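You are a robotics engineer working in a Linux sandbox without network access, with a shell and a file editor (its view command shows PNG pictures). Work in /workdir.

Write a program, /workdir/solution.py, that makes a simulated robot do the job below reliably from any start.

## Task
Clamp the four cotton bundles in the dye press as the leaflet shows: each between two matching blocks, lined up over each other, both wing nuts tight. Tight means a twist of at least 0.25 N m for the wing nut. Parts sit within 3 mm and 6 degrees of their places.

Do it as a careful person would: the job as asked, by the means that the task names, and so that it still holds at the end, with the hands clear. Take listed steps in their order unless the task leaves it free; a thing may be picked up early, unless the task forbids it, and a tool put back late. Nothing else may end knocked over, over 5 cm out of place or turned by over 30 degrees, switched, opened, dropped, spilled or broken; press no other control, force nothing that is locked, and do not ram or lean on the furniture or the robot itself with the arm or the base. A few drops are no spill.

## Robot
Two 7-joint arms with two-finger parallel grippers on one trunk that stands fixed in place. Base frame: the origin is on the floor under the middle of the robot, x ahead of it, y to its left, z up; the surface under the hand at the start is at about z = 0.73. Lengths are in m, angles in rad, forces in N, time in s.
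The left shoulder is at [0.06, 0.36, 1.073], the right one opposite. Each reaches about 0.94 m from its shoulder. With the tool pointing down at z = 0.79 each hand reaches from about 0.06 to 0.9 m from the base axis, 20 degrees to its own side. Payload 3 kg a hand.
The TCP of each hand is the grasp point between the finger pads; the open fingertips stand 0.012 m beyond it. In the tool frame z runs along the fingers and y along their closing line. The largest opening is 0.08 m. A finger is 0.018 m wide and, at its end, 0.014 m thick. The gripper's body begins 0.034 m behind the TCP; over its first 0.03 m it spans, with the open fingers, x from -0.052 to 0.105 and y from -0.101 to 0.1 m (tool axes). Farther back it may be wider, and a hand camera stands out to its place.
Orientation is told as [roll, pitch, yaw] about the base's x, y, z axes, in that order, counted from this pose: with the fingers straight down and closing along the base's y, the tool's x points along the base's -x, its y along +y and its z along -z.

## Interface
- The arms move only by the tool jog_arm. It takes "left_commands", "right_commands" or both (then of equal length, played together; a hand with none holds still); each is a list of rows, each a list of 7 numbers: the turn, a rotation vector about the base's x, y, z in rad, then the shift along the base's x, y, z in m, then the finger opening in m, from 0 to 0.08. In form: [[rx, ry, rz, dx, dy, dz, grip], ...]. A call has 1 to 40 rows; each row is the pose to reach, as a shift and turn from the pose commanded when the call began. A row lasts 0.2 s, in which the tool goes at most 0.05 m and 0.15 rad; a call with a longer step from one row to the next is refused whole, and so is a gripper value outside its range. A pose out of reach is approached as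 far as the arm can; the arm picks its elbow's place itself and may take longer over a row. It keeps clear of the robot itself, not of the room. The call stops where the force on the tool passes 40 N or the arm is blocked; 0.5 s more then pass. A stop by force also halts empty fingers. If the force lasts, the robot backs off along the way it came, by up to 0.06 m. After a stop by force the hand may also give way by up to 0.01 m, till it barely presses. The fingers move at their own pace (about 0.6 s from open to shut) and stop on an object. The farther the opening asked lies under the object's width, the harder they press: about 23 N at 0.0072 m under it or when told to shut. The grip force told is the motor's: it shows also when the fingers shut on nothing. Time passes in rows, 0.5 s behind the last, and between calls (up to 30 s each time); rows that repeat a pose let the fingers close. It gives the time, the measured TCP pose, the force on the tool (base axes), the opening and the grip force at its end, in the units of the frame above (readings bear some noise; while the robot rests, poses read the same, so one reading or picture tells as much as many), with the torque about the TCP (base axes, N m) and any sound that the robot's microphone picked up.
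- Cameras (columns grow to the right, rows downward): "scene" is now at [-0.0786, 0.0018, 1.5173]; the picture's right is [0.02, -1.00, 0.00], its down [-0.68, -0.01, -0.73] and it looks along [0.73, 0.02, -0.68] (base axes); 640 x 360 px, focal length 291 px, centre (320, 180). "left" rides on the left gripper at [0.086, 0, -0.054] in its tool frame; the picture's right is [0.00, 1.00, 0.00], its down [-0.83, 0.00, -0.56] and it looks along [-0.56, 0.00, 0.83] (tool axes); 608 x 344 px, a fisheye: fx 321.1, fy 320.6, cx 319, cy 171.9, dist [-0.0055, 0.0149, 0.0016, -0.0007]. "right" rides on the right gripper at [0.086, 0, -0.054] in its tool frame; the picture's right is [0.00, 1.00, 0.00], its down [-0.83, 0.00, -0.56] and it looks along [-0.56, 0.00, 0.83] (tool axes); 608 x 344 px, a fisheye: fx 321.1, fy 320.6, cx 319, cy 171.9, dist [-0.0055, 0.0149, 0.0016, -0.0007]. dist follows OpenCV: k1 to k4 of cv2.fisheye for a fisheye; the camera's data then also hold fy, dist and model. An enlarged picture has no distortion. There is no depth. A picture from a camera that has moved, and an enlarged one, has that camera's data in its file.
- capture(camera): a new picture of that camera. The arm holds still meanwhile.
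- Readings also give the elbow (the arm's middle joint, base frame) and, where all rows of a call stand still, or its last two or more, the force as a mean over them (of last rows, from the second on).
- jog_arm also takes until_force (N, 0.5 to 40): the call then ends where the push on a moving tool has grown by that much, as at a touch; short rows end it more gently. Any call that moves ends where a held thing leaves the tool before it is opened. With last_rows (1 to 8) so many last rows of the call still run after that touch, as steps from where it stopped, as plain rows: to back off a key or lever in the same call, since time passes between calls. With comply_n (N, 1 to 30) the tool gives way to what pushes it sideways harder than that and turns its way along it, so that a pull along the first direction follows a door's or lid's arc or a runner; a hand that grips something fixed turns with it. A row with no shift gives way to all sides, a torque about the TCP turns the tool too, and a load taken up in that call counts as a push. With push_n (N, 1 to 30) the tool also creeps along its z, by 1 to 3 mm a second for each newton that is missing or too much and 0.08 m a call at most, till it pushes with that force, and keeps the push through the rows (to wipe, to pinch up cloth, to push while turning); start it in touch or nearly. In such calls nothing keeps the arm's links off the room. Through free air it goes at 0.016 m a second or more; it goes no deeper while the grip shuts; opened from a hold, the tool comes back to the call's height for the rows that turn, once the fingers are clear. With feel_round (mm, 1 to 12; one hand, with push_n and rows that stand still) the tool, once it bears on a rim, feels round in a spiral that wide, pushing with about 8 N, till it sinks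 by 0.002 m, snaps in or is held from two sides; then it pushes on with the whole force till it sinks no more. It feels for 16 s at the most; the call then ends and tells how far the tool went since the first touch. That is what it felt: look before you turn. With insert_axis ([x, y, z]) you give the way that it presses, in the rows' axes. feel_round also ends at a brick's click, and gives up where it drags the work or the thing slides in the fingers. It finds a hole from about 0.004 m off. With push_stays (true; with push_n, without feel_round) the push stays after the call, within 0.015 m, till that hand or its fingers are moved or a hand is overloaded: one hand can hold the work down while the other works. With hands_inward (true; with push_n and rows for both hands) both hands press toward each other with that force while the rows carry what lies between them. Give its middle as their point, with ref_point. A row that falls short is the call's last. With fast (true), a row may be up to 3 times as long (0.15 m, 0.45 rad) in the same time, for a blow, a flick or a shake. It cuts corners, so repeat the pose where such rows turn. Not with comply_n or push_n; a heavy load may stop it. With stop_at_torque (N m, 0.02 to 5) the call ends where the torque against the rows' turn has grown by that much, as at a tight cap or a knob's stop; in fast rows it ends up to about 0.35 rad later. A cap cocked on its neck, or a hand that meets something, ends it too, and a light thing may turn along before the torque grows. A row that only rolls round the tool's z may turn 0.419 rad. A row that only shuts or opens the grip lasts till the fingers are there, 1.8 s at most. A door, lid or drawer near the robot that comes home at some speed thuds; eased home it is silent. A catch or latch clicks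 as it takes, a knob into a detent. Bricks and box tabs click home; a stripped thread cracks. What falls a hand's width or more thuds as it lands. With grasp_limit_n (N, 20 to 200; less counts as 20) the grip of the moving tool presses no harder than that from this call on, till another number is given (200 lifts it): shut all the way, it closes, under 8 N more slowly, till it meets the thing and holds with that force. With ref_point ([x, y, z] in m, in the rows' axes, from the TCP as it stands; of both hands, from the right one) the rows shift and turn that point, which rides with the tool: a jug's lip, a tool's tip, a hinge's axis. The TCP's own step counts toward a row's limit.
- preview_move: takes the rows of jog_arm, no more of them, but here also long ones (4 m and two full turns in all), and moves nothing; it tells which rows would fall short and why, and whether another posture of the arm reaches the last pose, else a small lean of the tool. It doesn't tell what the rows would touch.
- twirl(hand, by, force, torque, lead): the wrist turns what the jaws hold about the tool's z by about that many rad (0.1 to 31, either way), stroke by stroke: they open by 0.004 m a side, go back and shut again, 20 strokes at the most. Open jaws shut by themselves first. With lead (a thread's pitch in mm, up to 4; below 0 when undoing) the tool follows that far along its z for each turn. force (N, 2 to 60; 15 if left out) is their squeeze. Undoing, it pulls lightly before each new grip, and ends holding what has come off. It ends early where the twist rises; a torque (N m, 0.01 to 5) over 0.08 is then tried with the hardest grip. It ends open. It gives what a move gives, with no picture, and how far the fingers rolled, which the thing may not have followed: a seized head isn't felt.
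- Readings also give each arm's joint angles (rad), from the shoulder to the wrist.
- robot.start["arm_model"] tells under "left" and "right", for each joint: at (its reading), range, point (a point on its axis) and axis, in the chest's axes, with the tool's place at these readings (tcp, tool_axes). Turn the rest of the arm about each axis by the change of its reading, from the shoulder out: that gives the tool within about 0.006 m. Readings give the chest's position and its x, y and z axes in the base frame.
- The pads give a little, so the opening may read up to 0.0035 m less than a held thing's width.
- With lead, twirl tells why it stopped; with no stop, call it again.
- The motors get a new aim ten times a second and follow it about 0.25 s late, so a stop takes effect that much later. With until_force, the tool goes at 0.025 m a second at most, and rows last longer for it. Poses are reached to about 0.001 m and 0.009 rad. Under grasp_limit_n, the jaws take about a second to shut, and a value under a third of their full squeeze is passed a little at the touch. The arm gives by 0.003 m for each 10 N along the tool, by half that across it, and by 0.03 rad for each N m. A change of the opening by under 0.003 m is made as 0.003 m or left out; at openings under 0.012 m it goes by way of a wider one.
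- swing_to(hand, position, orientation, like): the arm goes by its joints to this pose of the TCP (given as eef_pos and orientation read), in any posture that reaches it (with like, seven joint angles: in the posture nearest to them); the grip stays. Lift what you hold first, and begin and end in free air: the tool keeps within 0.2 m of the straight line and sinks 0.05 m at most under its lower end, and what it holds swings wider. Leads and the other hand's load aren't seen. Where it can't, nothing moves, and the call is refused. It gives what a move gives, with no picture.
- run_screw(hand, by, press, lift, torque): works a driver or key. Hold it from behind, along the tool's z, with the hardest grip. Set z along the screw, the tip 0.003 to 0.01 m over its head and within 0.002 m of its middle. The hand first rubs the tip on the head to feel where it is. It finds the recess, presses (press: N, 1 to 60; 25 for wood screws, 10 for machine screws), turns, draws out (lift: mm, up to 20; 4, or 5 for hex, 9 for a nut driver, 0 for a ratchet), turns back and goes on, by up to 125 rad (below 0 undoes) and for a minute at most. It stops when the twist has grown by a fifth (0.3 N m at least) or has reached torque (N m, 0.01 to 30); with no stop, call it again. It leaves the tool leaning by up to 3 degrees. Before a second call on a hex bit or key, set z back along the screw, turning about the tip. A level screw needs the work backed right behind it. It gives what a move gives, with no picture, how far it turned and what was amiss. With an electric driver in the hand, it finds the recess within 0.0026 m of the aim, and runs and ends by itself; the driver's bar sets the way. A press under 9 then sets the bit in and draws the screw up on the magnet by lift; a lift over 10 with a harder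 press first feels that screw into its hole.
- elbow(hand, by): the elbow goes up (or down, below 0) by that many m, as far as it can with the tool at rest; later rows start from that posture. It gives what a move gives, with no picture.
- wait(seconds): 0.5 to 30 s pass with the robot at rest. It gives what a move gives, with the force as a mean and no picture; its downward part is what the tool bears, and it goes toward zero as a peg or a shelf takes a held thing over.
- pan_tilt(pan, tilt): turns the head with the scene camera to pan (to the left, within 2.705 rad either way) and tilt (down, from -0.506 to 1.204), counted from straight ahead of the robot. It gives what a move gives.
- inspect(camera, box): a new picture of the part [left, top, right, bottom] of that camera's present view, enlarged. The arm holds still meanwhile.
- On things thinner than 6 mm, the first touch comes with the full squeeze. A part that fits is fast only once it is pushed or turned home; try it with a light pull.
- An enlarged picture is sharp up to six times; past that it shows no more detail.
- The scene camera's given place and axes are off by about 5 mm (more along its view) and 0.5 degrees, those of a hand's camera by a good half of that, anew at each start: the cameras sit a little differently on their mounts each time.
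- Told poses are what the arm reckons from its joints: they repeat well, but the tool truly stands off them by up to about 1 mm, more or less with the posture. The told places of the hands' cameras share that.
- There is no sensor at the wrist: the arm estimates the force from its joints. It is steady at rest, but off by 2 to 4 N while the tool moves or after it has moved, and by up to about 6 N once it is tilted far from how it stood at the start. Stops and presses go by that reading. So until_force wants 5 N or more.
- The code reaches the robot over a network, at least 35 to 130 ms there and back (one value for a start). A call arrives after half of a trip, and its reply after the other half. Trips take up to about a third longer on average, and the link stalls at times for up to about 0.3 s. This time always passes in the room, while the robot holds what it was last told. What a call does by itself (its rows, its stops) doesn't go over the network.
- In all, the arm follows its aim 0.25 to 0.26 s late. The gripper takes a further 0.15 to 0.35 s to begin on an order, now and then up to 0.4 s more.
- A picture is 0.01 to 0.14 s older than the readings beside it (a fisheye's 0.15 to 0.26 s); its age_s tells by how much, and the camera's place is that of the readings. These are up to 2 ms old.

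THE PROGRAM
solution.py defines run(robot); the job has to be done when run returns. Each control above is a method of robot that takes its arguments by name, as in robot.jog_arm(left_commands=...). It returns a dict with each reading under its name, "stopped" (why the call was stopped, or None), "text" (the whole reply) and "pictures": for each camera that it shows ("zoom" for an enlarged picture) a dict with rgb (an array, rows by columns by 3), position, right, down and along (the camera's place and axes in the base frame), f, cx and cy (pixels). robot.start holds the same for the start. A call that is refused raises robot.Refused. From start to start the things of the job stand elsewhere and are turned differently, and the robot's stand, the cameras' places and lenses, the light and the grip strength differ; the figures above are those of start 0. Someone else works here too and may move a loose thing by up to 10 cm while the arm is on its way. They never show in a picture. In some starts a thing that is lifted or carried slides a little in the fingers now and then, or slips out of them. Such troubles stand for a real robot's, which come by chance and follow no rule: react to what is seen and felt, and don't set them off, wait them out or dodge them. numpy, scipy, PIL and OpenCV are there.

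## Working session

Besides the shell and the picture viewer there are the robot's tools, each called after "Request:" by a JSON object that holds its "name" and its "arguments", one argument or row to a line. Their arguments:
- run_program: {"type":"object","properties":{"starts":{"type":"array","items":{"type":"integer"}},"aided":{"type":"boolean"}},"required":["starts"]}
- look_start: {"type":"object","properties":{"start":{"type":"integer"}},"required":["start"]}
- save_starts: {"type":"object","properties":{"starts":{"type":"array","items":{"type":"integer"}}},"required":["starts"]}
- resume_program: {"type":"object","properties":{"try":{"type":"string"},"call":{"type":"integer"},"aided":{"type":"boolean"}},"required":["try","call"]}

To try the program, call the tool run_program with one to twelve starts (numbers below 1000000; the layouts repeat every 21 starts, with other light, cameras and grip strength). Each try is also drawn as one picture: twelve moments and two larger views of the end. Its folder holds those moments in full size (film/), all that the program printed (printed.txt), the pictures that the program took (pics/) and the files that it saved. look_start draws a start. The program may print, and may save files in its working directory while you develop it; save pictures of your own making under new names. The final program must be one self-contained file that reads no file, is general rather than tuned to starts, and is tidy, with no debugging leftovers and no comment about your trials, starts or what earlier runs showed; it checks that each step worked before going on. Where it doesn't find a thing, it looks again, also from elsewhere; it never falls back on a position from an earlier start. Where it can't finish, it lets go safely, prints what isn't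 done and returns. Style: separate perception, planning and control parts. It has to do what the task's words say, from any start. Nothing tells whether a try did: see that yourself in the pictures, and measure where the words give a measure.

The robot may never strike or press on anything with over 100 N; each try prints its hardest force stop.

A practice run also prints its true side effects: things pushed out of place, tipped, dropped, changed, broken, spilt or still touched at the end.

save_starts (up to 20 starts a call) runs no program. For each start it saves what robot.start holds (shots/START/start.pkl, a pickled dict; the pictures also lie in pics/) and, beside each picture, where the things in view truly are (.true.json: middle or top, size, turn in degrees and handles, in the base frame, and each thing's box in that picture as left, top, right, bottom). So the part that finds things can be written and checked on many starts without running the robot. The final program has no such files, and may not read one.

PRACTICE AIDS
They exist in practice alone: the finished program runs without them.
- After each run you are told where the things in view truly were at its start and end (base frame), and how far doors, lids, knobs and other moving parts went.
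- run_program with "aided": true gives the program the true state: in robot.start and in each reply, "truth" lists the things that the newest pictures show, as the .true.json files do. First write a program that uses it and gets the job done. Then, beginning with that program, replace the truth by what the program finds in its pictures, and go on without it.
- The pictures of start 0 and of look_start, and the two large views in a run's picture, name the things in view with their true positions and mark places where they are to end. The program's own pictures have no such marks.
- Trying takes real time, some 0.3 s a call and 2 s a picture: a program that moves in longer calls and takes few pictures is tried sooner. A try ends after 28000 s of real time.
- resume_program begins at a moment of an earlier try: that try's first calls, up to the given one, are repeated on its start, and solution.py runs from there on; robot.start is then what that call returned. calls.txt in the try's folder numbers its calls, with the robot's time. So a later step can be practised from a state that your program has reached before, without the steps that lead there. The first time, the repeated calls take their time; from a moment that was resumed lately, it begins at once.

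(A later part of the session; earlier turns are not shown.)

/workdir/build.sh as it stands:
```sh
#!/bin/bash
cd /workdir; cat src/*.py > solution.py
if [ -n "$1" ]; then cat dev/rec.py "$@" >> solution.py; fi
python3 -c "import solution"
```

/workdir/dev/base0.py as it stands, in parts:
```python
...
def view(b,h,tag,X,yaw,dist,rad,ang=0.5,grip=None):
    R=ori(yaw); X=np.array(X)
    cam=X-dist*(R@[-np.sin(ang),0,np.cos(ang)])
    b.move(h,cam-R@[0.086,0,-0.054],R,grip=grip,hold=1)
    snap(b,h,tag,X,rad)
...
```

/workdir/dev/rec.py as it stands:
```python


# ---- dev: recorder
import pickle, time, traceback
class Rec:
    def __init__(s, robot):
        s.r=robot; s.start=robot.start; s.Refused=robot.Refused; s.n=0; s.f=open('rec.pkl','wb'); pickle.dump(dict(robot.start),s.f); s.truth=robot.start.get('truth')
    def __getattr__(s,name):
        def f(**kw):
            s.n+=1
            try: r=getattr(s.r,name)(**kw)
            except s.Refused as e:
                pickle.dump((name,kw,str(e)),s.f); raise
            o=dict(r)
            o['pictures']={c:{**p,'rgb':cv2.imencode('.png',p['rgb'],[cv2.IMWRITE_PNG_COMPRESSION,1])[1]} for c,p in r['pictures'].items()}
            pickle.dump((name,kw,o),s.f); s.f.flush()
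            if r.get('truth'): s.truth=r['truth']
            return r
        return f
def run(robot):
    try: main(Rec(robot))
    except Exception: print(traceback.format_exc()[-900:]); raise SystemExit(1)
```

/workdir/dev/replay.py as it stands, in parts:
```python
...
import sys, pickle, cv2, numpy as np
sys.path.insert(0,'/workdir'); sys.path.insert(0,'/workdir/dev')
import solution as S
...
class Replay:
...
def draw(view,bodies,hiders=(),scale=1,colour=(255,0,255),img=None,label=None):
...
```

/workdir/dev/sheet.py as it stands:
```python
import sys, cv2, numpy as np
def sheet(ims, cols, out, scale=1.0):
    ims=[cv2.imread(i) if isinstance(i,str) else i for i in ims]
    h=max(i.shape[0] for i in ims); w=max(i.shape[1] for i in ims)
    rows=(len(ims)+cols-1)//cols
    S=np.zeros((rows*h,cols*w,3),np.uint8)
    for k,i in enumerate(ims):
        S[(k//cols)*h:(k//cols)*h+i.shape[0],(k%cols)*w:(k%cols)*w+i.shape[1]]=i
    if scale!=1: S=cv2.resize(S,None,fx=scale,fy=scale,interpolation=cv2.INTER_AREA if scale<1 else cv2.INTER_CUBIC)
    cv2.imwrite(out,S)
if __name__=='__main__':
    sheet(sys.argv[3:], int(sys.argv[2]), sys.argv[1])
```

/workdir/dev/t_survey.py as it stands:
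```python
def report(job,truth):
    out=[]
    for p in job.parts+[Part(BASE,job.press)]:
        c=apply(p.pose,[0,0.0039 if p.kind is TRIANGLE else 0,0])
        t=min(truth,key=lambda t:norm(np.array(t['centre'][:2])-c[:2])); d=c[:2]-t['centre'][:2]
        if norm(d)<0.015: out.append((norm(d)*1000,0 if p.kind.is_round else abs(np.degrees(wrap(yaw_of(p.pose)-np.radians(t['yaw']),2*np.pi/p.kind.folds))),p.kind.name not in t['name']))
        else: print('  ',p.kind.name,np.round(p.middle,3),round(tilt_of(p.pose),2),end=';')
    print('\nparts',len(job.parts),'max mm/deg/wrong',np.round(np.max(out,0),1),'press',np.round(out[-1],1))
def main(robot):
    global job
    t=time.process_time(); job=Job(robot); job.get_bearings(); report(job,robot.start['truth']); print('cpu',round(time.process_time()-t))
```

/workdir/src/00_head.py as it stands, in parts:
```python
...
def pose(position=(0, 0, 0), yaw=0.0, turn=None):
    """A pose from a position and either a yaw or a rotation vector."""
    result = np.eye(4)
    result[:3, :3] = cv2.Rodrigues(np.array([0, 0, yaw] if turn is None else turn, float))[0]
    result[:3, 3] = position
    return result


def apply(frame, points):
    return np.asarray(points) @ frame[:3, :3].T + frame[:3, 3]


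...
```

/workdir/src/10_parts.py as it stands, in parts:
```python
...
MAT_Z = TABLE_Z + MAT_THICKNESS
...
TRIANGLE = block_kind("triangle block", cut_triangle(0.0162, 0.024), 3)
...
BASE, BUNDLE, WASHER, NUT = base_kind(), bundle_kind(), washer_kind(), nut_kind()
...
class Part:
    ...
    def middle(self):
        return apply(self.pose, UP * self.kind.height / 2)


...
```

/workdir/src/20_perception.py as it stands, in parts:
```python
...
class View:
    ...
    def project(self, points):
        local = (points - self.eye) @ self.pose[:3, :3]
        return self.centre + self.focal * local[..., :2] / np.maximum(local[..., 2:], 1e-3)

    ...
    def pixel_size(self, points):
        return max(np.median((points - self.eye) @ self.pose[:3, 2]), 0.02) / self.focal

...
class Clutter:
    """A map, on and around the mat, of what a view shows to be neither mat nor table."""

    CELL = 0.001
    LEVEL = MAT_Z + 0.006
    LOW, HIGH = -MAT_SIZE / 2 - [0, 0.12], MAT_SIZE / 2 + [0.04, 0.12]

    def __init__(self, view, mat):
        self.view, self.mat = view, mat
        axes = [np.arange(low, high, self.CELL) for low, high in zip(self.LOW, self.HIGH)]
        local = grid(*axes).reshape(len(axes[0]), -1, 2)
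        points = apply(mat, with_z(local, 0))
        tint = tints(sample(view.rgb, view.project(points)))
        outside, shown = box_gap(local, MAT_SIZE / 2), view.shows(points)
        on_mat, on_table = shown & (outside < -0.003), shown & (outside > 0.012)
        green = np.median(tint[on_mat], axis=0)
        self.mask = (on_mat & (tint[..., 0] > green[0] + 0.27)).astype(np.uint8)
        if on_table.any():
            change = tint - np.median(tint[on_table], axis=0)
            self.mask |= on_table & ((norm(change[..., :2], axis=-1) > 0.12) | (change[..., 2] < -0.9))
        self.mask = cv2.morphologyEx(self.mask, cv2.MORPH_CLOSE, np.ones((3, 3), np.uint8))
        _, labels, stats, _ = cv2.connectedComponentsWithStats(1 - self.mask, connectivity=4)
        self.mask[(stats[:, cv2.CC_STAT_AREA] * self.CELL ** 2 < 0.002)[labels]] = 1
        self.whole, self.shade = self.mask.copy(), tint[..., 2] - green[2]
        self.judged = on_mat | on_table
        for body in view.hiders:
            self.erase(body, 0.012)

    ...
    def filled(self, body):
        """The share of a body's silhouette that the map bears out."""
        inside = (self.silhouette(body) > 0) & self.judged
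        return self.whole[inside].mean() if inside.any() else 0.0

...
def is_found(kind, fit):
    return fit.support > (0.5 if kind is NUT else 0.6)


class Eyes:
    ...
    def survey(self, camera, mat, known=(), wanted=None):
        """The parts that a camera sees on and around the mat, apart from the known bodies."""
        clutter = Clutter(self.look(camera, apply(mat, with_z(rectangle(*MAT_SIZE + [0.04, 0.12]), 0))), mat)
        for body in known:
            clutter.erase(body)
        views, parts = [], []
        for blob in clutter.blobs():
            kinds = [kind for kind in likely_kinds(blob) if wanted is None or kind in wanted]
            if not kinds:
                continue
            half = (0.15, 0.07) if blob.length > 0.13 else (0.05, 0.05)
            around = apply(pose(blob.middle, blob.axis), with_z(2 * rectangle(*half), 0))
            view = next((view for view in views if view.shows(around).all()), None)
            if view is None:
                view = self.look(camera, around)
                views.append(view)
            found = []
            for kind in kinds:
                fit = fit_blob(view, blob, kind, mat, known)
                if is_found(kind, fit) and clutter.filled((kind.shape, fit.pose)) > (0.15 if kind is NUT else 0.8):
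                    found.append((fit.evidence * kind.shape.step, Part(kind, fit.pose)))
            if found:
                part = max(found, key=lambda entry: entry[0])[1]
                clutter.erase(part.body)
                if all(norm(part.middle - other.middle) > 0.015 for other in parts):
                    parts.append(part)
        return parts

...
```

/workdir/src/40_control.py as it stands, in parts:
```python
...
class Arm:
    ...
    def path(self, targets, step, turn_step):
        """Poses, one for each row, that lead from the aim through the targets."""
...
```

Request:
{"name": "run_program", "arguments": {
  "starts": [4,5,0,2],
  "aided": true
}}

```text
start 4: the program ran to its end; ended at 36 s after 29 calls; force stops 0; side effects: none; picture: runs/010_start4/film.png
truly, at the start (base frame, m): press base middle [0.83, -0.04, 0.817], turned -90.0 degrees; middle board middle [0.888, 0.26, 0.745], turned -90.0 degrees; clamp bar middle [0.891, -0.34, 0.746], turned -90.0 degrees; triangle block middle [0.702, 0.209, 0.746], turned -90.0 degrees; triangle block middle [0.792, 0.129, 0.746], turned -120.0 degrees; cotton bundle middle [0.696, -0.281, 0.748], turned -96.0 degrees; hexagon block middle [0.788, 0.365, 0.746], turned -65.0 degrees; hexagon block middle [0.698, 0.287, 0.746], turned -95.0 degrees; cotton bundle middle [0.696, -0.381, 0.748], turned -92.0 degrees; round block middle [0.788, 0.209, 0.746], turned -40.0 degrees; round block middle [0.699, 0.131, 0.746], turned -70.0 degrees; cotton bundle middle [0.791, -0.28, 0.748], turned -88.0 degrees; square block middle [0.698, 0.365, 0.746], turned -15.0 degrees; square block middle [0.788, 0.287, 0.746], turned -45.0 degrees; cotton bundle middle [0.791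, -0.38, 0.748], turned -84.0 degrees; thick washer middle [0.698, 0.011, 0.743], turned 71.0 degrees
truly, at the end (base frame, m): press base middle [0.83, -0.04, 0.817], turned -90.0 degrees; middle board middle [0.888, 0.26, 0.745], turned -90.0 degrees; clamp bar middle [0.891, -0.34, 0.746], turned -90.0 degrees; triangle block middle [0.702, 0.209, 0.746], turned -90.0 degrees; triangle block middle [0.792, 0.129, 0.746], turned -120.0 degrees; cotton bundle middle [0.696, -0.281, 0.748], turned -96.0 degrees; hexagon block middle [0.788, 0.365, 0.746], turned -65.0 degrees; hexagon block middle [0.698, 0.287, 0.746], turned -95.0 degrees; cotton bundle middle [0.696, -0.381, 0.748], turned -92.0 degrees; round block middle [0.788, 0.209, 0.746], turned -40.0 degrees; round block middle [0.699, 0.131, 0.746], turned -70.0 degrees; cotton bundle middle [0.791, -0.28, 0.748], turned -88.0 degrees; square block middle [0.698, 0.365, 0.746], turned -15.0 degrees; square block middle [0.788, 0.287, 0.746], turned -45.0 degrees; cotton bundle middle [0.791, -0.38, 0.748], turned -84.0 degrees; thick washer middle [0.698, 0.011, 0.743], turned 71.0 degrees
   wing nut [ 0.689 -0.076  0.75 ] 0.0;   wing nut [ 0.991 -0.187  0.746] 1.54;   wing nut [ 0.703 -0.163  0.747] 1.57;   wing nut [ 0.997 -0.161  0.746] 1.57;   wing nut [ 1.    -0.147  0.743] 1.83;
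parts 19 max mm/deg/wrong [7.4 1.4 0. ] press [1.  0.3 0. ]
cpu 9

start 5: the program ran to its end; ended at 35 s after 35 calls; force stops 0; side effects: none; picture: runs/010_start5/film.png
truly, at the start (base frame, m): press base middle [0.673, -0.042, 0.817], turned -90.0 degrees; middle board middle [0.732, 0.258, 0.745], turned -90.0 degrees; clamp bar middle [0.734, -0.342, 0.746], turned -90.0 degrees; triangle block middle [0.546, 0.207, 0.746], turned -90.0 degrees; triangle block middle [0.636, 0.127, 0.746], turned -120.0 degrees; cotton bundle middle [0.539, -0.282, 0.748], turned -96.0 degrees; hexagon block middle [0.632, 0.363, 0.746], turned -65.0 degrees; hexagon block middle [0.542, 0.285, 0.746], turned -95.0 degrees; cotton bundle middle [0.539, -0.382, 0.748], turned -92.0 degrees; round block middle [0.632, 0.207, 0.746], turned -40.0 degrees; round block middle [0.542, 0.129, 0.746], turned -70.0 degrees; cotton bundle middle [0.634, -0.282, 0.748], turned -88.0 degrees; square block middle [0.542, 0.363, 0.746], turned -15.0 degrees; square block middle [0.632, 0.285, 0.746], turned -45.0 degrees; cotton bundle middle [0.634, -0.382, 0.748], turned -84.0 degrees; thick washer middle [0.534, -0.031, 0.743], turned 19.0 degrees
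truly, at the end (base frame, m): press base middle [0.673, -0.042, 0.817], turned -90.0 degrees; middle board middle [0.732, 0.258, 0.745], turned -90.0 degrees; clamp bar middle [0.734, -0.342, 0.746], turned -90.0 degrees; triangle block middle [0.546, 0.207, 0.746], turned -90.0 degrees; triangle block middle [0.636, 0.127, 0.746], turned -120.0 degrees; cotton bundle middle [0.539, -0.282, 0.748], turned -96.0 degrees; hexagon block middle [0.632, 0.363, 0.746], turned -65.0 degrees; hexagon block middle [0.542, 0.285, 0.746], turned -95.0 degrees; cotton bundle middle [0.539, -0.382, 0.748], turned -92.0 degrees; round block middle [0.632, 0.207, 0.746], turned -40.0 degrees; round block middle [0.542, 0.129, 0.746], turned -70.0 degrees; cotton bundle middle [0.634, -0.282, 0.748], turned -88.0 degrees; square block middle [0.542, 0.363, 0.746], turned -15.0 degrees; square block middle [0.632, 0.285, 0.746], turned -45.0 degrees; cotton bundle middle [0.634, -0.382, 0.748], turned -84.0 degrees; thick washer middle [0.534, -0.031, 0.743], turned 19.0 degrees
   wing nut [ 0.531 -0.096  0.747] 1.57;   wing nut [ 0.534 -0.139  0.747] 1.57;   wing nut [0.849 0.048 0.746] 1.57;
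parts 16 max mm/deg/wrong [7.1 0.8 0. ] press [0.2 0.3 0. ]
cpu 8

start 0: the program ran to its end; ended at 36 s after 30 calls; force stops 0; side effects: none; picture: runs/010_start0/film.png
truly, at the start (base frame, m): press base middle [0.794, 0.054, 0.817], turned 177.0 degrees; middle board middle [0.841, 0.314, 0.745], turned -91.0 degrees; clamp bar middle [0.829, -0.286, 0.746], turned -91.0 degrees; triangle block middle [0.654, 0.267, 0.746], turned -91.0 degrees; triangle block middle [0.742, 0.185, 0.746], turned -121.0 degrees; cotton bundle middle [0.635, -0.222, 0.748], turned -97.0 degrees; hexagon block middle [0.744, 0.421, 0.746], turned -66.0 degrees; hexagon block middle [0.652, 0.345, 0.746], turned -96.0 degrees; cotton bundle middle [0.633, -0.321, 0.748], turned -93.0 degrees; round block middle [0.74, 0.265, 0.746], turned -41.0 degrees; round block middle [0.649, 0.189, 0.746], turned -71.0 degrees; cotton bundle middle [0.73, -0.223, 0.748], turned -89.0 degrees; square block middle [0.654, 0.423, 0.746], turned -16.0 degrees; square block middle [0.742, 0.343, 0.746], turned -46.0 degrees; cotton bundle middle [0.728, -0.323, 0.748], turned -85.0 degrees; thick washer middle [0.702, -0.024, 0.743], turned 9.0 degrees
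truly, at the end (base frame, m): press base middle [0.794, 0.054, 0.817], turned 177.0 degrees; middle board middle [0.841, 0.314, 0.745], turned -91.0 degrees; clamp bar middle [0.829, -0.286, 0.746], turned -91.0 degrees; triangle block middle [0.654, 0.267, 0.746], turned -91.0 degrees; triangle block middle [0.742, 0.185, 0.746], turned -121.0 degrees; cotton bundle middle [0.635, -0.222, 0.748], turned -97.0 degrees; hexagon block middle [0.744, 0.421, 0.746], turned -66.0 degrees; hexagon block middle [0.652, 0.345, 0.746], turned -96.0 degrees; cotton bundle middle [0.633, -0.321, 0.748], turned -93.0 degrees; round block middle [0.74, 0.265, 0.746], turned -41.0 degrees; round block middle [0.649, 0.189, 0.746], turned -71.0 degrees; cotton bundle middle [0.73, -0.223, 0.748], turned -89.0 degrees; square block middle [0.654, 0.423, 0.746], turned -16.0 degrees; square block middle [0.742, 0.343, 0.746], turned -46.0 degrees; cotton bundle middle [0.728, -0.323, 0.748], turned -85.0 degrees; thick washer middle [0.702, -0.024, 0.743], turned 9.0 degrees
   wing nut [ 0.633 -0.097  0.75 ] 0.0;   wing nut [ 0.634 -0.017  0.75 ] 0.0;
parts 16 max mm/deg/wrong [7.4 0.7 0. ] press [0.3 0.  0. ]
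cpu 6

start 2: the program ran to its end; ended at 35 s after 29 calls; force stops 0; side effects: none; picture: runs/010_start2/film.png
truly, at the start (base frame, m): press base middle [0.864, 0.025, 0.817], turned -90.0 degrees; middle board middle [0.923, 0.325, 0.745], turned -90.0 degrees; clamp bar middle [0.924, -0.275, 0.746], turned -90.0 degrees; triangle block middle [0.737, 0.273, 0.746], turned -90.0 degrees; triangle block middle [0.827, 0.194, 0.746], turned -120.0 degrees; cotton bundle middle [0.729, -0.216, 0.748], turned -96.0 degrees; hexagon block middle [0.823, 0.43, 0.746], turned -65.0 degrees; hexagon block middle [0.733, 0.351, 0.746], turned -95.0 degrees; cotton bundle middle [0.73, -0.316, 0.748], turned -92.0 degrees; round block middle [0.823, 0.274, 0.746], turned -40.0 degrees; round block middle [0.733, 0.195, 0.746], turned -70.0 degrees; cotton bundle middle [0.824, -0.215, 0.748], turned -88.0 degrees; square block middle [0.733, 0.429, 0.746], turned -15.0 degrees; square block middle [0.823, 0.352, 0.746], turned -45.0 degrees; cotton bundle middle [0.825, -0.315, 0.748], turned -84.0 degrees; thick washer middle [0.677, 0.165, 0.743], turned 100.0 degrees
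truly, at the end (base frame, m): press base middle [0.864, 0.025, 0.817], turned -90.0 degrees; middle board middle [0.923, 0.325, 0.745], turned -90.0 degrees; clamp bar middle [0.924, -0.275, 0.746], turned -90.0 degrees; triangle block middle [0.737, 0.273, 0.746], turned -90.0 degrees; triangle block middle [0.827, 0.194, 0.746], turned -120.0 degrees; cotton bundle middle [0.729, -0.216, 0.748], turned -96.0 degrees; hexagon block middle [0.823, 0.43, 0.746], turned -65.0 degrees; hexagon block middle [0.733, 0.351, 0.746], turned -95.0 degrees; cotton bundle middle [0.73, -0.316, 0.748], turned -92.0 degrees; round block middle [0.823, 0.274, 0.746], turned -40.0 degrees; round block middle [0.733, 0.195, 0.746], turned -70.0 degrees; cotton bundle middle [0.824, -0.215, 0.748], turned -88.0 degrees; square block middle [0.733, 0.429, 0.746], turned -15.0 degrees; square block middle [0.823, 0.352, 0.746], turned -45.0 degrees; cotton bundle middle [0.825, -0.315, 0.748], turned -84.0 degrees; thick washer middle [0.677, 0.165, 0.743], turned 100.0 degrees
   wing nut [ 1.015 -0.162  0.745] 1.97;   wing nut [ 0.643 -0.125  0.747] 0.59;   wing nut [ 1.02  -0.074  0.745] 0.38;   wing nut [ 0.723 -0.09   0.75 ] 0.0;   wing nut [ 1.016 -0.039  0.749] 0.35;   wing nut [0.709 0.01  0.747] 1.57;   wing nut [ 1.021 -0.092  0.743] 1.97;   wing nut [1.042 0.031 0.743] 1.81;   wing nut [1.037 0.049 0.741] 2.01;   wing nut [1.031 0.096 0.745] 0.97;
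parts 24 max mm/deg/wrong [8.  0.5 0. ] press [0.9 0.2 0. ]
cpu 11
```

```bash
cd /workdir && python3 - <<'E'
p='dev/t_survey.py'; s=open(p).read()
s=s.replace("""        c=apply(p.pose,[0,0.0039 if p.kind is TRIANGLE else 0,0])
        t=min(truth,key=lambda t:norm(np.array(t['centre'][:2])-c[:2])); d=c[:2]-t['centre'][:2]
""","""        c=p.middle
        t=min(truth,key=lambda t:norm(np.array(t['centre'][:2])-c[:2])); d=c[:2]-apply(pose(t['centre'],np.radians(t['yaw'])),[0,-0.0039*('triangle' in t['name']),0])[:2]
""")
open(p,'w').write(s)
E
./build.sh dev/t_survey.py; cat > dev/v_survey.py <<'E'
import sys; sys.path.insert(0,'/workdir/dev')
from replay import *
CL=[]
oc=S.Clutter.__init__
def ini(s,*a,**k): oc(s,*a,**k); CL.append(s)
S.Clutter.__init__=ini
of=S.fit_blob
def fb(view,blob,kind,mat,hiders):
    f=of(view,blob,kind,mat,hiders)
    if V: print('  ',np.round(blob.middle[:2],3),'r%.0f l%.0f'%(blob.radius*1e3,blob.length*1e3),kind.name[:6],'sup %.2f n %d fill %.2f'%(f.support,f.shown,CL[-1].filled((kind.shape,f.pose))))
    return f
S.fit_blob=fb
V='-v' in sys.argv
ims=[]
for d in [a for a in sys.argv[1:] if a[0]!='-']:
    R=Replay(d)
    try: S.main(R)
    except BaseException as e: print('END',repr(e))
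    c=CL[-1]
    a=draw(c.view,[p.body for p in getattr(S.job,'parts',[])])
    m=np.dstack([c.whole*255,c.whole*255-c.mask*255,c.judged*60+c.whole*195]).astype(np.uint8)[::-1,::-1]
    ims+=[a,cv2.resize(m,(640,int(640*m.shape[0]/m.shape[1])))]
sheet(ims,2,'/tmp/s.png')
E
python3 dev/v_survey.py runs/010_start{4,5,0,2}
```

```text
   wing nut [ 0.689 -0.076  0.75 ] 0.0;   wing nut [ 0.997 -0.187  0.744] 1.68;   wing nut [ 0.703 -0.163  0.747] 1.57;   wing nut [ 0.997 -0.161  0.746] 1.56;   wing nut [ 1.001 -0.146  0.743] 1.81;
parts 19 max mm/deg/wrong [1.7 1.4 0. ] press [1.  0.3 0. ]
cpu 8
   wing nut [ 0.531 -0.096  0.747] 1.57;   wing nut [ 0.534 -0.139  0.747] 1.57;   wing nut [0.849 0.048 0.746] 1.57;
parts 17 max mm/deg/wrong [1.  0.8 0. ] press [0.2 0.3 0. ]
cpu 6
   wing nut [ 0.633 -0.097  0.75 ] 0.0;   wing nut [ 0.634 -0.017  0.75 ] 0.0;
parts 16 max mm/deg/wrong [3.1 0.7 0. ] press [0.3 0.  0. ]
cpu 5
   wing nut [ 1.015 -0.162  0.745] 1.97;   wing nut [ 0.643 -0.125  0.747] 0.58;   wing nut [ 1.02  -0.074  0.745] 0.38;   wing nut [ 0.723 -0.09   0.75 ] 0.0;   wing nut [0.709 0.01  0.747] 1.57;   wing nut [ 1.021 -0.092  0.743] 1.96;   wing nut [1.042 0.031 0.743] 1.81;   wing nut [1.037 0.049 0.741] 2.01;   wing nut [1.031 0.096 0.745] 0.97;
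parts 23 max mm/deg/wrong [1.8 0.5 0. ] press [0.9 0.2 0. ]
cpu 9
```

View /tmp/s.png

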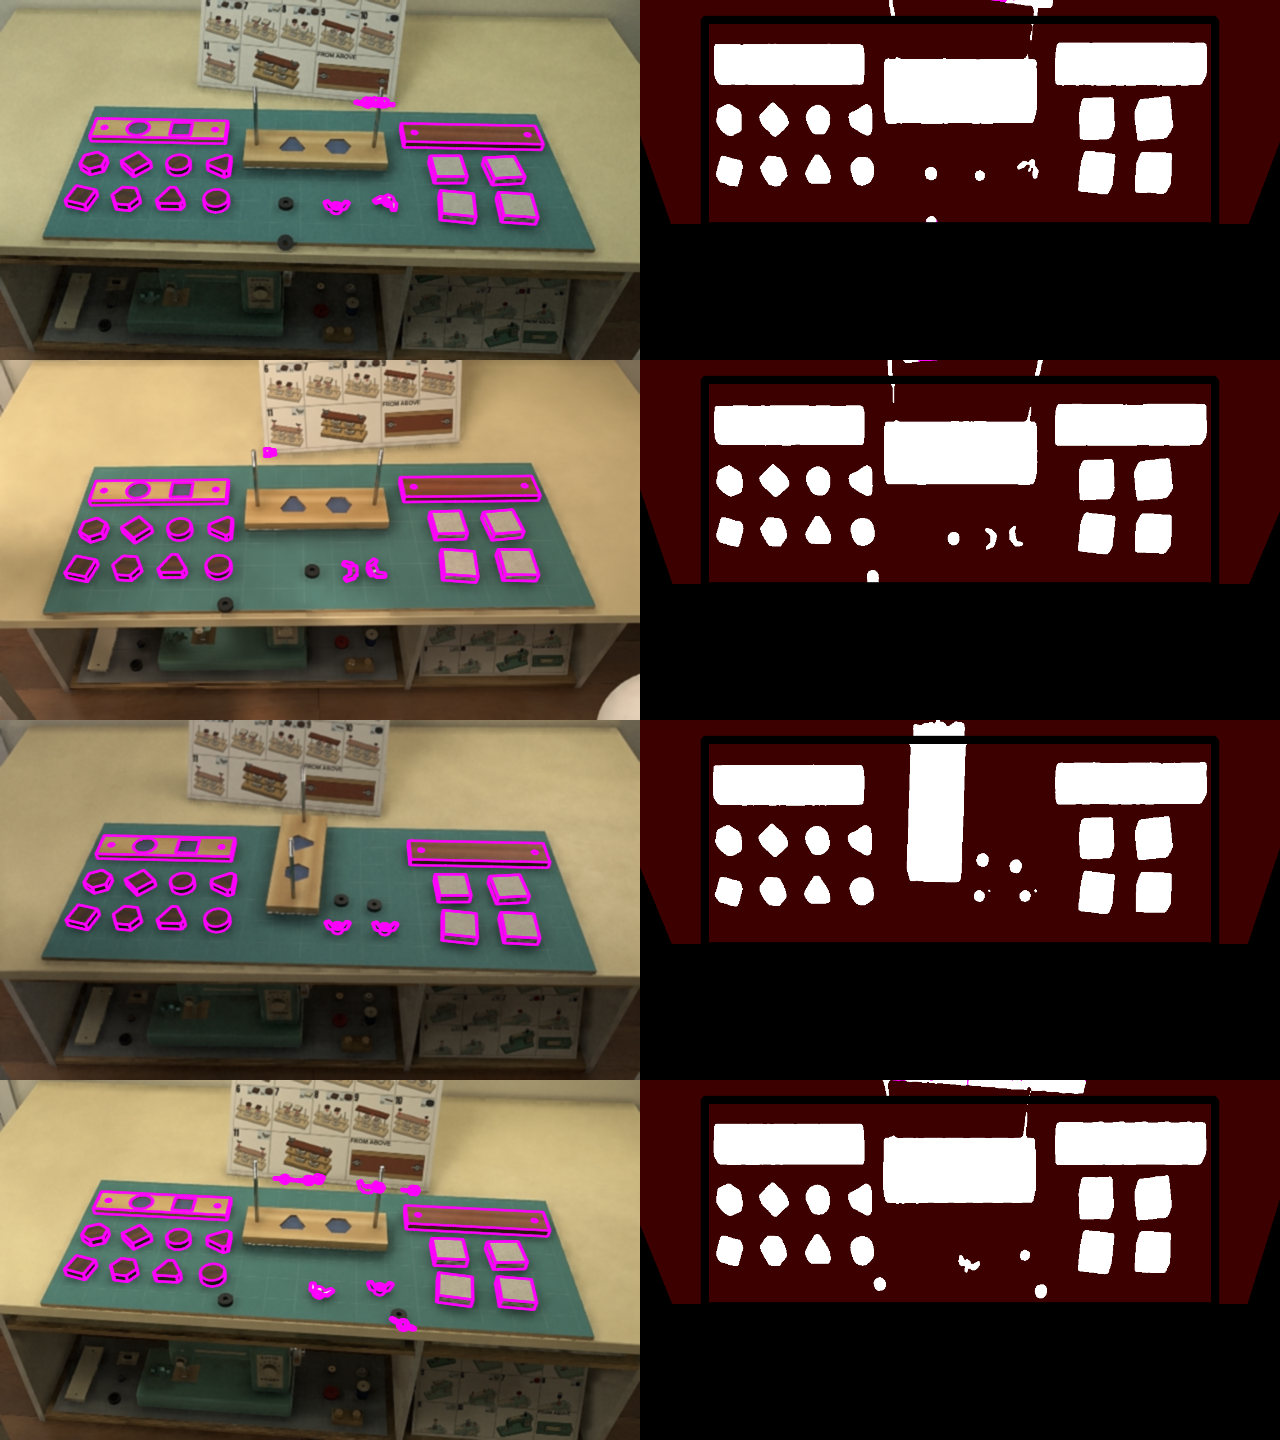

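```bash
cd /workdir && python3 dev/v_survey.py -v runs/010_start{4,5,0,2} | grep -v "r[2-9][0-9] " | grep -v "^   wing"; python3 dev/v_survey.py -v runs/010_start4 | grep "r[2-9][0-9] " | head -32
cat > /tmp/b.py <<'E'
import sys; sys.path.insert(0,'/workdir/dev')
from replay import *
of=S.fit_blob; ims=[]
def crop(view,kind,f):
    c=view.project(S.apply(f.pose,[0,0,0.005])); h=int(0.03/view.pixel_size(f.pose[:3,3])); 
    out=[]
    for b in ([],[(kind.shape,f.pose)]):
        im=draw(view,b,scale=3); im=cv2.getRectSubPix(im,(6*h,6*h),tuple((c*3).tolist())); im=cv2.resize(im,(160,160)); out.append(im)
    cv2.putText(out[1],'%.2f'%f.support,(2,14),0,0.5,(0,255,255)); return np.vstack(out)
def fb(view,blob,kind,mat,hiders):
    f=of(view,blob,kind,mat,hiders)
    if kind in (S.WASHER,S.NUT) and S.apply(S.inv(mat),blob.middle)[0]<0.1 and f.support>0.45: ims.append(crop(view,kind,f))
    return f
S.fit_blob=fb
for d in sys.argv[1:]:
    try: S.main(Replay(d))
    except BaseException as e: print('END',repr(e))
sheet(ims,8,'/tmp/s.png')
E
python3 /tmp/b.py runs/010_start{4,5,0,2} >/dev/null
```

```text
   [0.703 0.01 ] r11 l8 washer sup 0.98 n 90 fill 0.52
   [0.703 0.01 ] r11 l8 wing n sup 0.48 n 161 fill 0.34
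   [ 0.699 -0.077] r9 l6 washer sup 0.51 n 90 fill 0.33
   [ 0.699 -0.077] r9 l6 wing n sup 0.88 n 161 fill 0.30
   [ 1.007 -0.196] r7 l8 washer sup 0.49 n 73 fill 0.55
   [ 1.007 -0.196] r7 l8 wing n sup 0.69 n 83 fill 0.59
   [0.621 0.009] r6 l7 washer sup 0.99 n 85 fill 0.58
   [0.621 0.009] r6 l7 wing n sup 0.58 n 159 fill 0.00
   [ 0.722 -0.17 ] r6 l6 washer sup 0.56 n 90 fill 0.33
   [ 0.722 -0.17 ] r6 l6 wing n sup 0.82 n 160 fill 0.64
   [ 1.009 -0.153] r5 l24 washer sup 0.30 n 70 fill 0.18
   [ 1.009 -0.153] r5 l24 wing n sup 0.63 n 98 fill 0.60
   [ 1.01  -0.133] r4 l20 washer sup 0.27 n 90 fill 0.04
   [ 1.01  -0.133] r4 l20 wing n sup 0.55 n 147 fill 0.32
   [ 1.011 -0.202] r3 l3 wing n sup 0.76 n 92 fill 0.50
parts 19 max mm/deg/wrong [1.7 1.4 0. ] press [1.  0.3 0. ]
cpu 8
   [0.64  0.132] r19 l20 triang sup 0.96 n 138 fill 0.87
   [0.64  0.132] r19 l20 hexago sup 0.43 n 136 fill 0.71
   [0.64  0.132] r19 l20 square sup 0.44 n 135 fill 0.75
   [0.64  0.132] r19 l20 round  sup 0.34 n 85 fill 0.73
   [0.64  0.132] r19 l20 washer sup 0.32 n 90 fill 0.81
   [0.469 0.112] r11 l8 washer sup 0.92 n 90 fill 0.68
   [0.469 0.112] r11 l8 wing n sup 0.39 n 161 fill 0.69
   [ 0.538 -0.032] r11 l8 washer sup 0.97 n 90 fill 0.54
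   [ 0.538 -0.032] r11 l8 wing n sup 0.39 n 161 fill 0.34
   [ 0.541 -0.101] r6 l20 washer sup 0.27 n 90 fill 0.46
   [ 0.541 -0.101] r6 l20 wing n sup 0.89 n 157 fill 0.66
   [ 0.54  -0.138] r6 l27 washer sup 0.51 n 90 fill 0.42
   [ 0.54  -0.138] r6 l27 wing n sup 0.87 n 159 fill 0.59
   [0.854 0.051] r3 l11 wing n sup 0.63 n 160 fill 0.40
parts 17 max mm/deg/wrong [1.  0.8 0. ] press [0.2 0.3 0. ]
cpu 6
   [0.748 0.191] r19 l20 triang sup 0.94 n 138 fill 0.81
   [0.748 0.191] r19 l20 hexago sup 0.46 n 136 fill 0.68
   [0.748 0.191] r19 l20 square sup 0.56 n 135 fill 0.72
   [0.748 0.191] r19 l20 round  sup 0.50 n 86 fill 0.71
   [0.748 0.191] r19 l20 washer sup 0.47 n 90 fill 0.77
   [ 0.695 -0.083] r11 l8 washer sup 0.99 n 90 fill 0.53
   [ 0.695 -0.083] r11 l8 wing n sup 0.45 n 161 fill 0.36
   [ 0.708 -0.024] r11 l8 washer sup 1.00 n 89 fill 0.53
   [ 0.708 -0.024] r11 l8 wing n sup 0.43 n 173 fill 0.21
   [ 0.642 -0.099] r10 l7 washer sup 0.57 n 90 fill 0.41
   [ 0.642 -0.099] r10 l7 wing n sup 0.91 n 161 fill 0.41
   [ 0.644 -0.017] r10 l6 washer sup 0.44 n 90 fill 0.41
   [ 0.644 -0.017] r10 l6 wing n sup 0.93 n 154 fill 0.39
parts 16 max mm/deg/wrong [3.1 0.7 0. ] press [0.3 0.  0. ]
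cpu 5
   [ 1.036 -0.161] r13 l69 washer sup 0.47 n 90 fill 0.74
   [ 1.036 -0.161] r13 l69 wing n sup 0.71 n 132 fill 0.60
   [ 0.67 -0.12] r11 l9 washer sup 0.97 n 90 fill 0.55
   [ 0.67 -0.12] r11 l9 wing n sup 0.59 n 165 fill 0.17
   [0.682 0.167] r11 l8 washer sup 0.98 n 90 fill 0.52
   [0.682 0.167] r11 l8 wing n sup 0.48 n 161 fill 0.37
   [ 1.039 -0.062] r9 l61 washer sup 0.52 n 90 fill 0.41
   [ 1.039 -0.062] r9 l61 wing n sup 0.66 n 143 fill 0.44
   [ 0.734 -0.092] r9 l7 washer sup 0.46 n 90 fill 0.34
   [ 0.734 -0.092] r9 l7 wing n sup 0.91 n 161 fill 0.31
   [ 1.04  -0.028] r7 l49 washer sup 0.54 n 90 fill 0.38
   [ 1.04  -0.028] r7 l49 wing n sup 0.57 n 136 fill 0.08
   [0.72  0.014] r7 l17 washer sup 0.44 n 90 fill 0.40
   [0.72  0.014] r7 l17 wing n sup 0.82 n 154 fill 0.67
   [ 1.042 -0.076] r6 l5 washer sup 0.47 n 73 fill 0.54
   [ 1.042 -0.076] r6 l5 wing n sup 0.76 n 76 fill 0.39
   [1.042 0.029] r5 l38 washer sup 0.47 n 90 fill 0.44
   [1.042 0.029] r5 l38 wing n sup 0.62 n 143 fill 0.73
   [1.044 0.067] r4 l21 washer sup 0.36 n 90 fill 0.06
   [1.044 0.067] r4 l21 wing n sup 0.67 n 146 fill 0.35
   [1.044 0.089] r3 l8 wing n sup 0.72 n 165 fill 0.17
parts 23 max mm/deg/wrong [1.8 0.5 0. ] press [0.9 0.2 0. ]
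cpu 10
   [ 0.852 -0.034] r59 l187 press  sup 0.98 n 551 fill 0.89
   [ 0.9   -0.345] r39 l214 middle sup 0.61 n 446 fill 1.00
   [ 0.9   -0.345] r39 l214 clamp  sup 0.99 n 357 fill 0.99
   [0.895 0.263] r37 l215 middle sup 0.96 n 446 fill 1.00
   [0.895 0.263] r37 l215 clamp  sup 0.70 n 357 fill 0.96
   [ 0.803 -0.386] r34 l26 cotton sup 0.73 n 192 fill 0.96
   [ 0.803 -0.386] r34 l26 triang sup 0.55 n 125 fill 0.98
   [ 0.803 -0.386] r34 l26 hexago sup 0.48 n 136 fill 0.96
   [ 0.803 -0.386] r34 l26 square sup 0.50 n 135 fill 1.00
   [ 0.803 -0.386] r34 l26 round  sup 0.49 n 86 fill 0.99
   [ 0.706 -0.386] r32 l27 cotton sup 0.83 n 192 fill 0.96
   [ 0.706 -0.386] r32 l27 triang sup 0.57 n 125 fill 0.96
   [ 0.706 -0.386] r32 l27 hexago sup 0.58 n 136 fill 0.96
   [ 0.706 -0.386] r32 l27 square sup 0.65 n 135 fill 1.00
   [ 0.706 -0.386] r32 l27 round  sup 0.41 n 86 fill 1.00
   [ 0.802 -0.284] r32 l29 cotton sup 0.82 n 192 fill 0.95
   [ 0.802 -0.284] r32 l29 triang sup 0.53 n 138 fill 0.97
   [ 0.802 -0.284] r32 l29 hexago sup 0.46 n 136 fill 0.95
   [ 0.802 -0.284] r32 l29 square sup 0.56 n 135 fill 1.00
   [ 0.802 -0.284] r32 l29 round  sup 0.43 n 86 fill 0.97
   [ 0.706 -0.285] r31 l30 cotton sup 0.87 n 192 fill 0.96
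   [ 0.706 -0.285] r31 l30 triang sup 0.45 n 138 fill 0.99
   [ 0.706 -0.285] r31 l30 hexago sup 0.47 n 136 fill 0.97
   [ 0.706 -0.285] r31 l30 square sup 0.55 n 135 fill 0.98
   [ 0.706 -0.285] r31 l30 round  sup 0.34 n 85 fill 0.99
   [0.796 0.37 ] r23 l23 triang sup 0.62 n 138 fill 0.77
   [0.796 0.37 ] r23 l23 hexago sup 0.96 n 136 fill 0.83
   [0.796 0.37 ] r23 l23 square sup 0.48 n 135 fill 0.78
   [0.796 0.37 ] r23 l23 round  sup 0.65 n 86 fill 0.89
   [0.705 0.369] r23 l16 triang sup 0.45 n 138 fill 0.82
   [0.705 0.369] r23 l16 hexago sup 0.45 n 136 fill 0.83
   [0.705 0.369] r23 l16 square sup 0.99 n 135 fill 0.82
```

View /tmp/s.png

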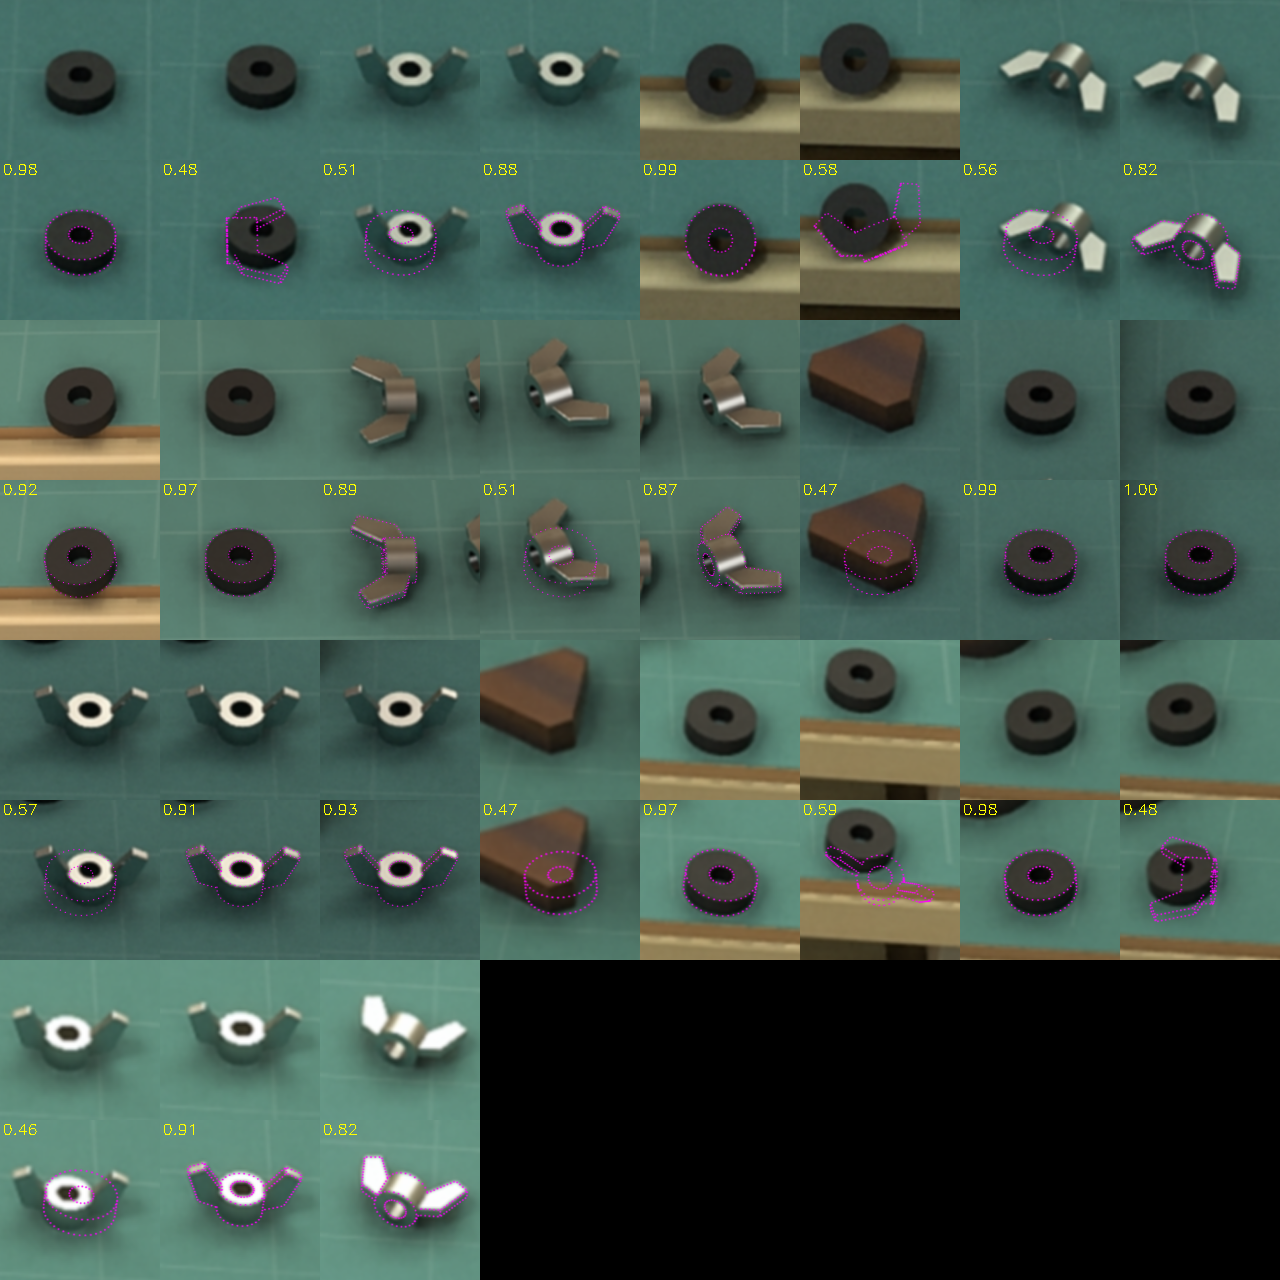

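```bash
cd /workdir && python3 - <<'E'
p='src/20_perception.py'; s=open(p).read()
s=s.replace("self.mask = (on_mat & (tint[..., 0] > green[0] + 0.27)).astype(np.uint8)",
"self.mask = (on_mat & ((tint[..., 0] > green[0] + 0.27) | (tint[..., 2] < green[2] - 1))).astype(np.uint8)")
s=s.replace("self.whole, self.shade = self.mask.copy(), tint[..., 2] - green[2]","self.whole = self.mask.copy()")
s=s.replace("    LEVEL = MAT_Z + 0.006\n","")
s=s.replace("MAT_SIZE / 2 + [0.04, 0.12]\n","MAT_SIZE / 2 + [0.012, 0.12]\n")
s=s.replace("return fit.support > (0.5 if kind is NUT else 0.6)","return fit.support > (0.6 if kind is BUNDLE else 0.68)")
s=s.replace("(0.15 if kind is NUT else 0.8)","(0.15 if kind in (WASHER, NUT) else 0.7)")
open(p,'w').write(s)
E
./build.sh dev/t_survey.py
```

```text
(no output)
```

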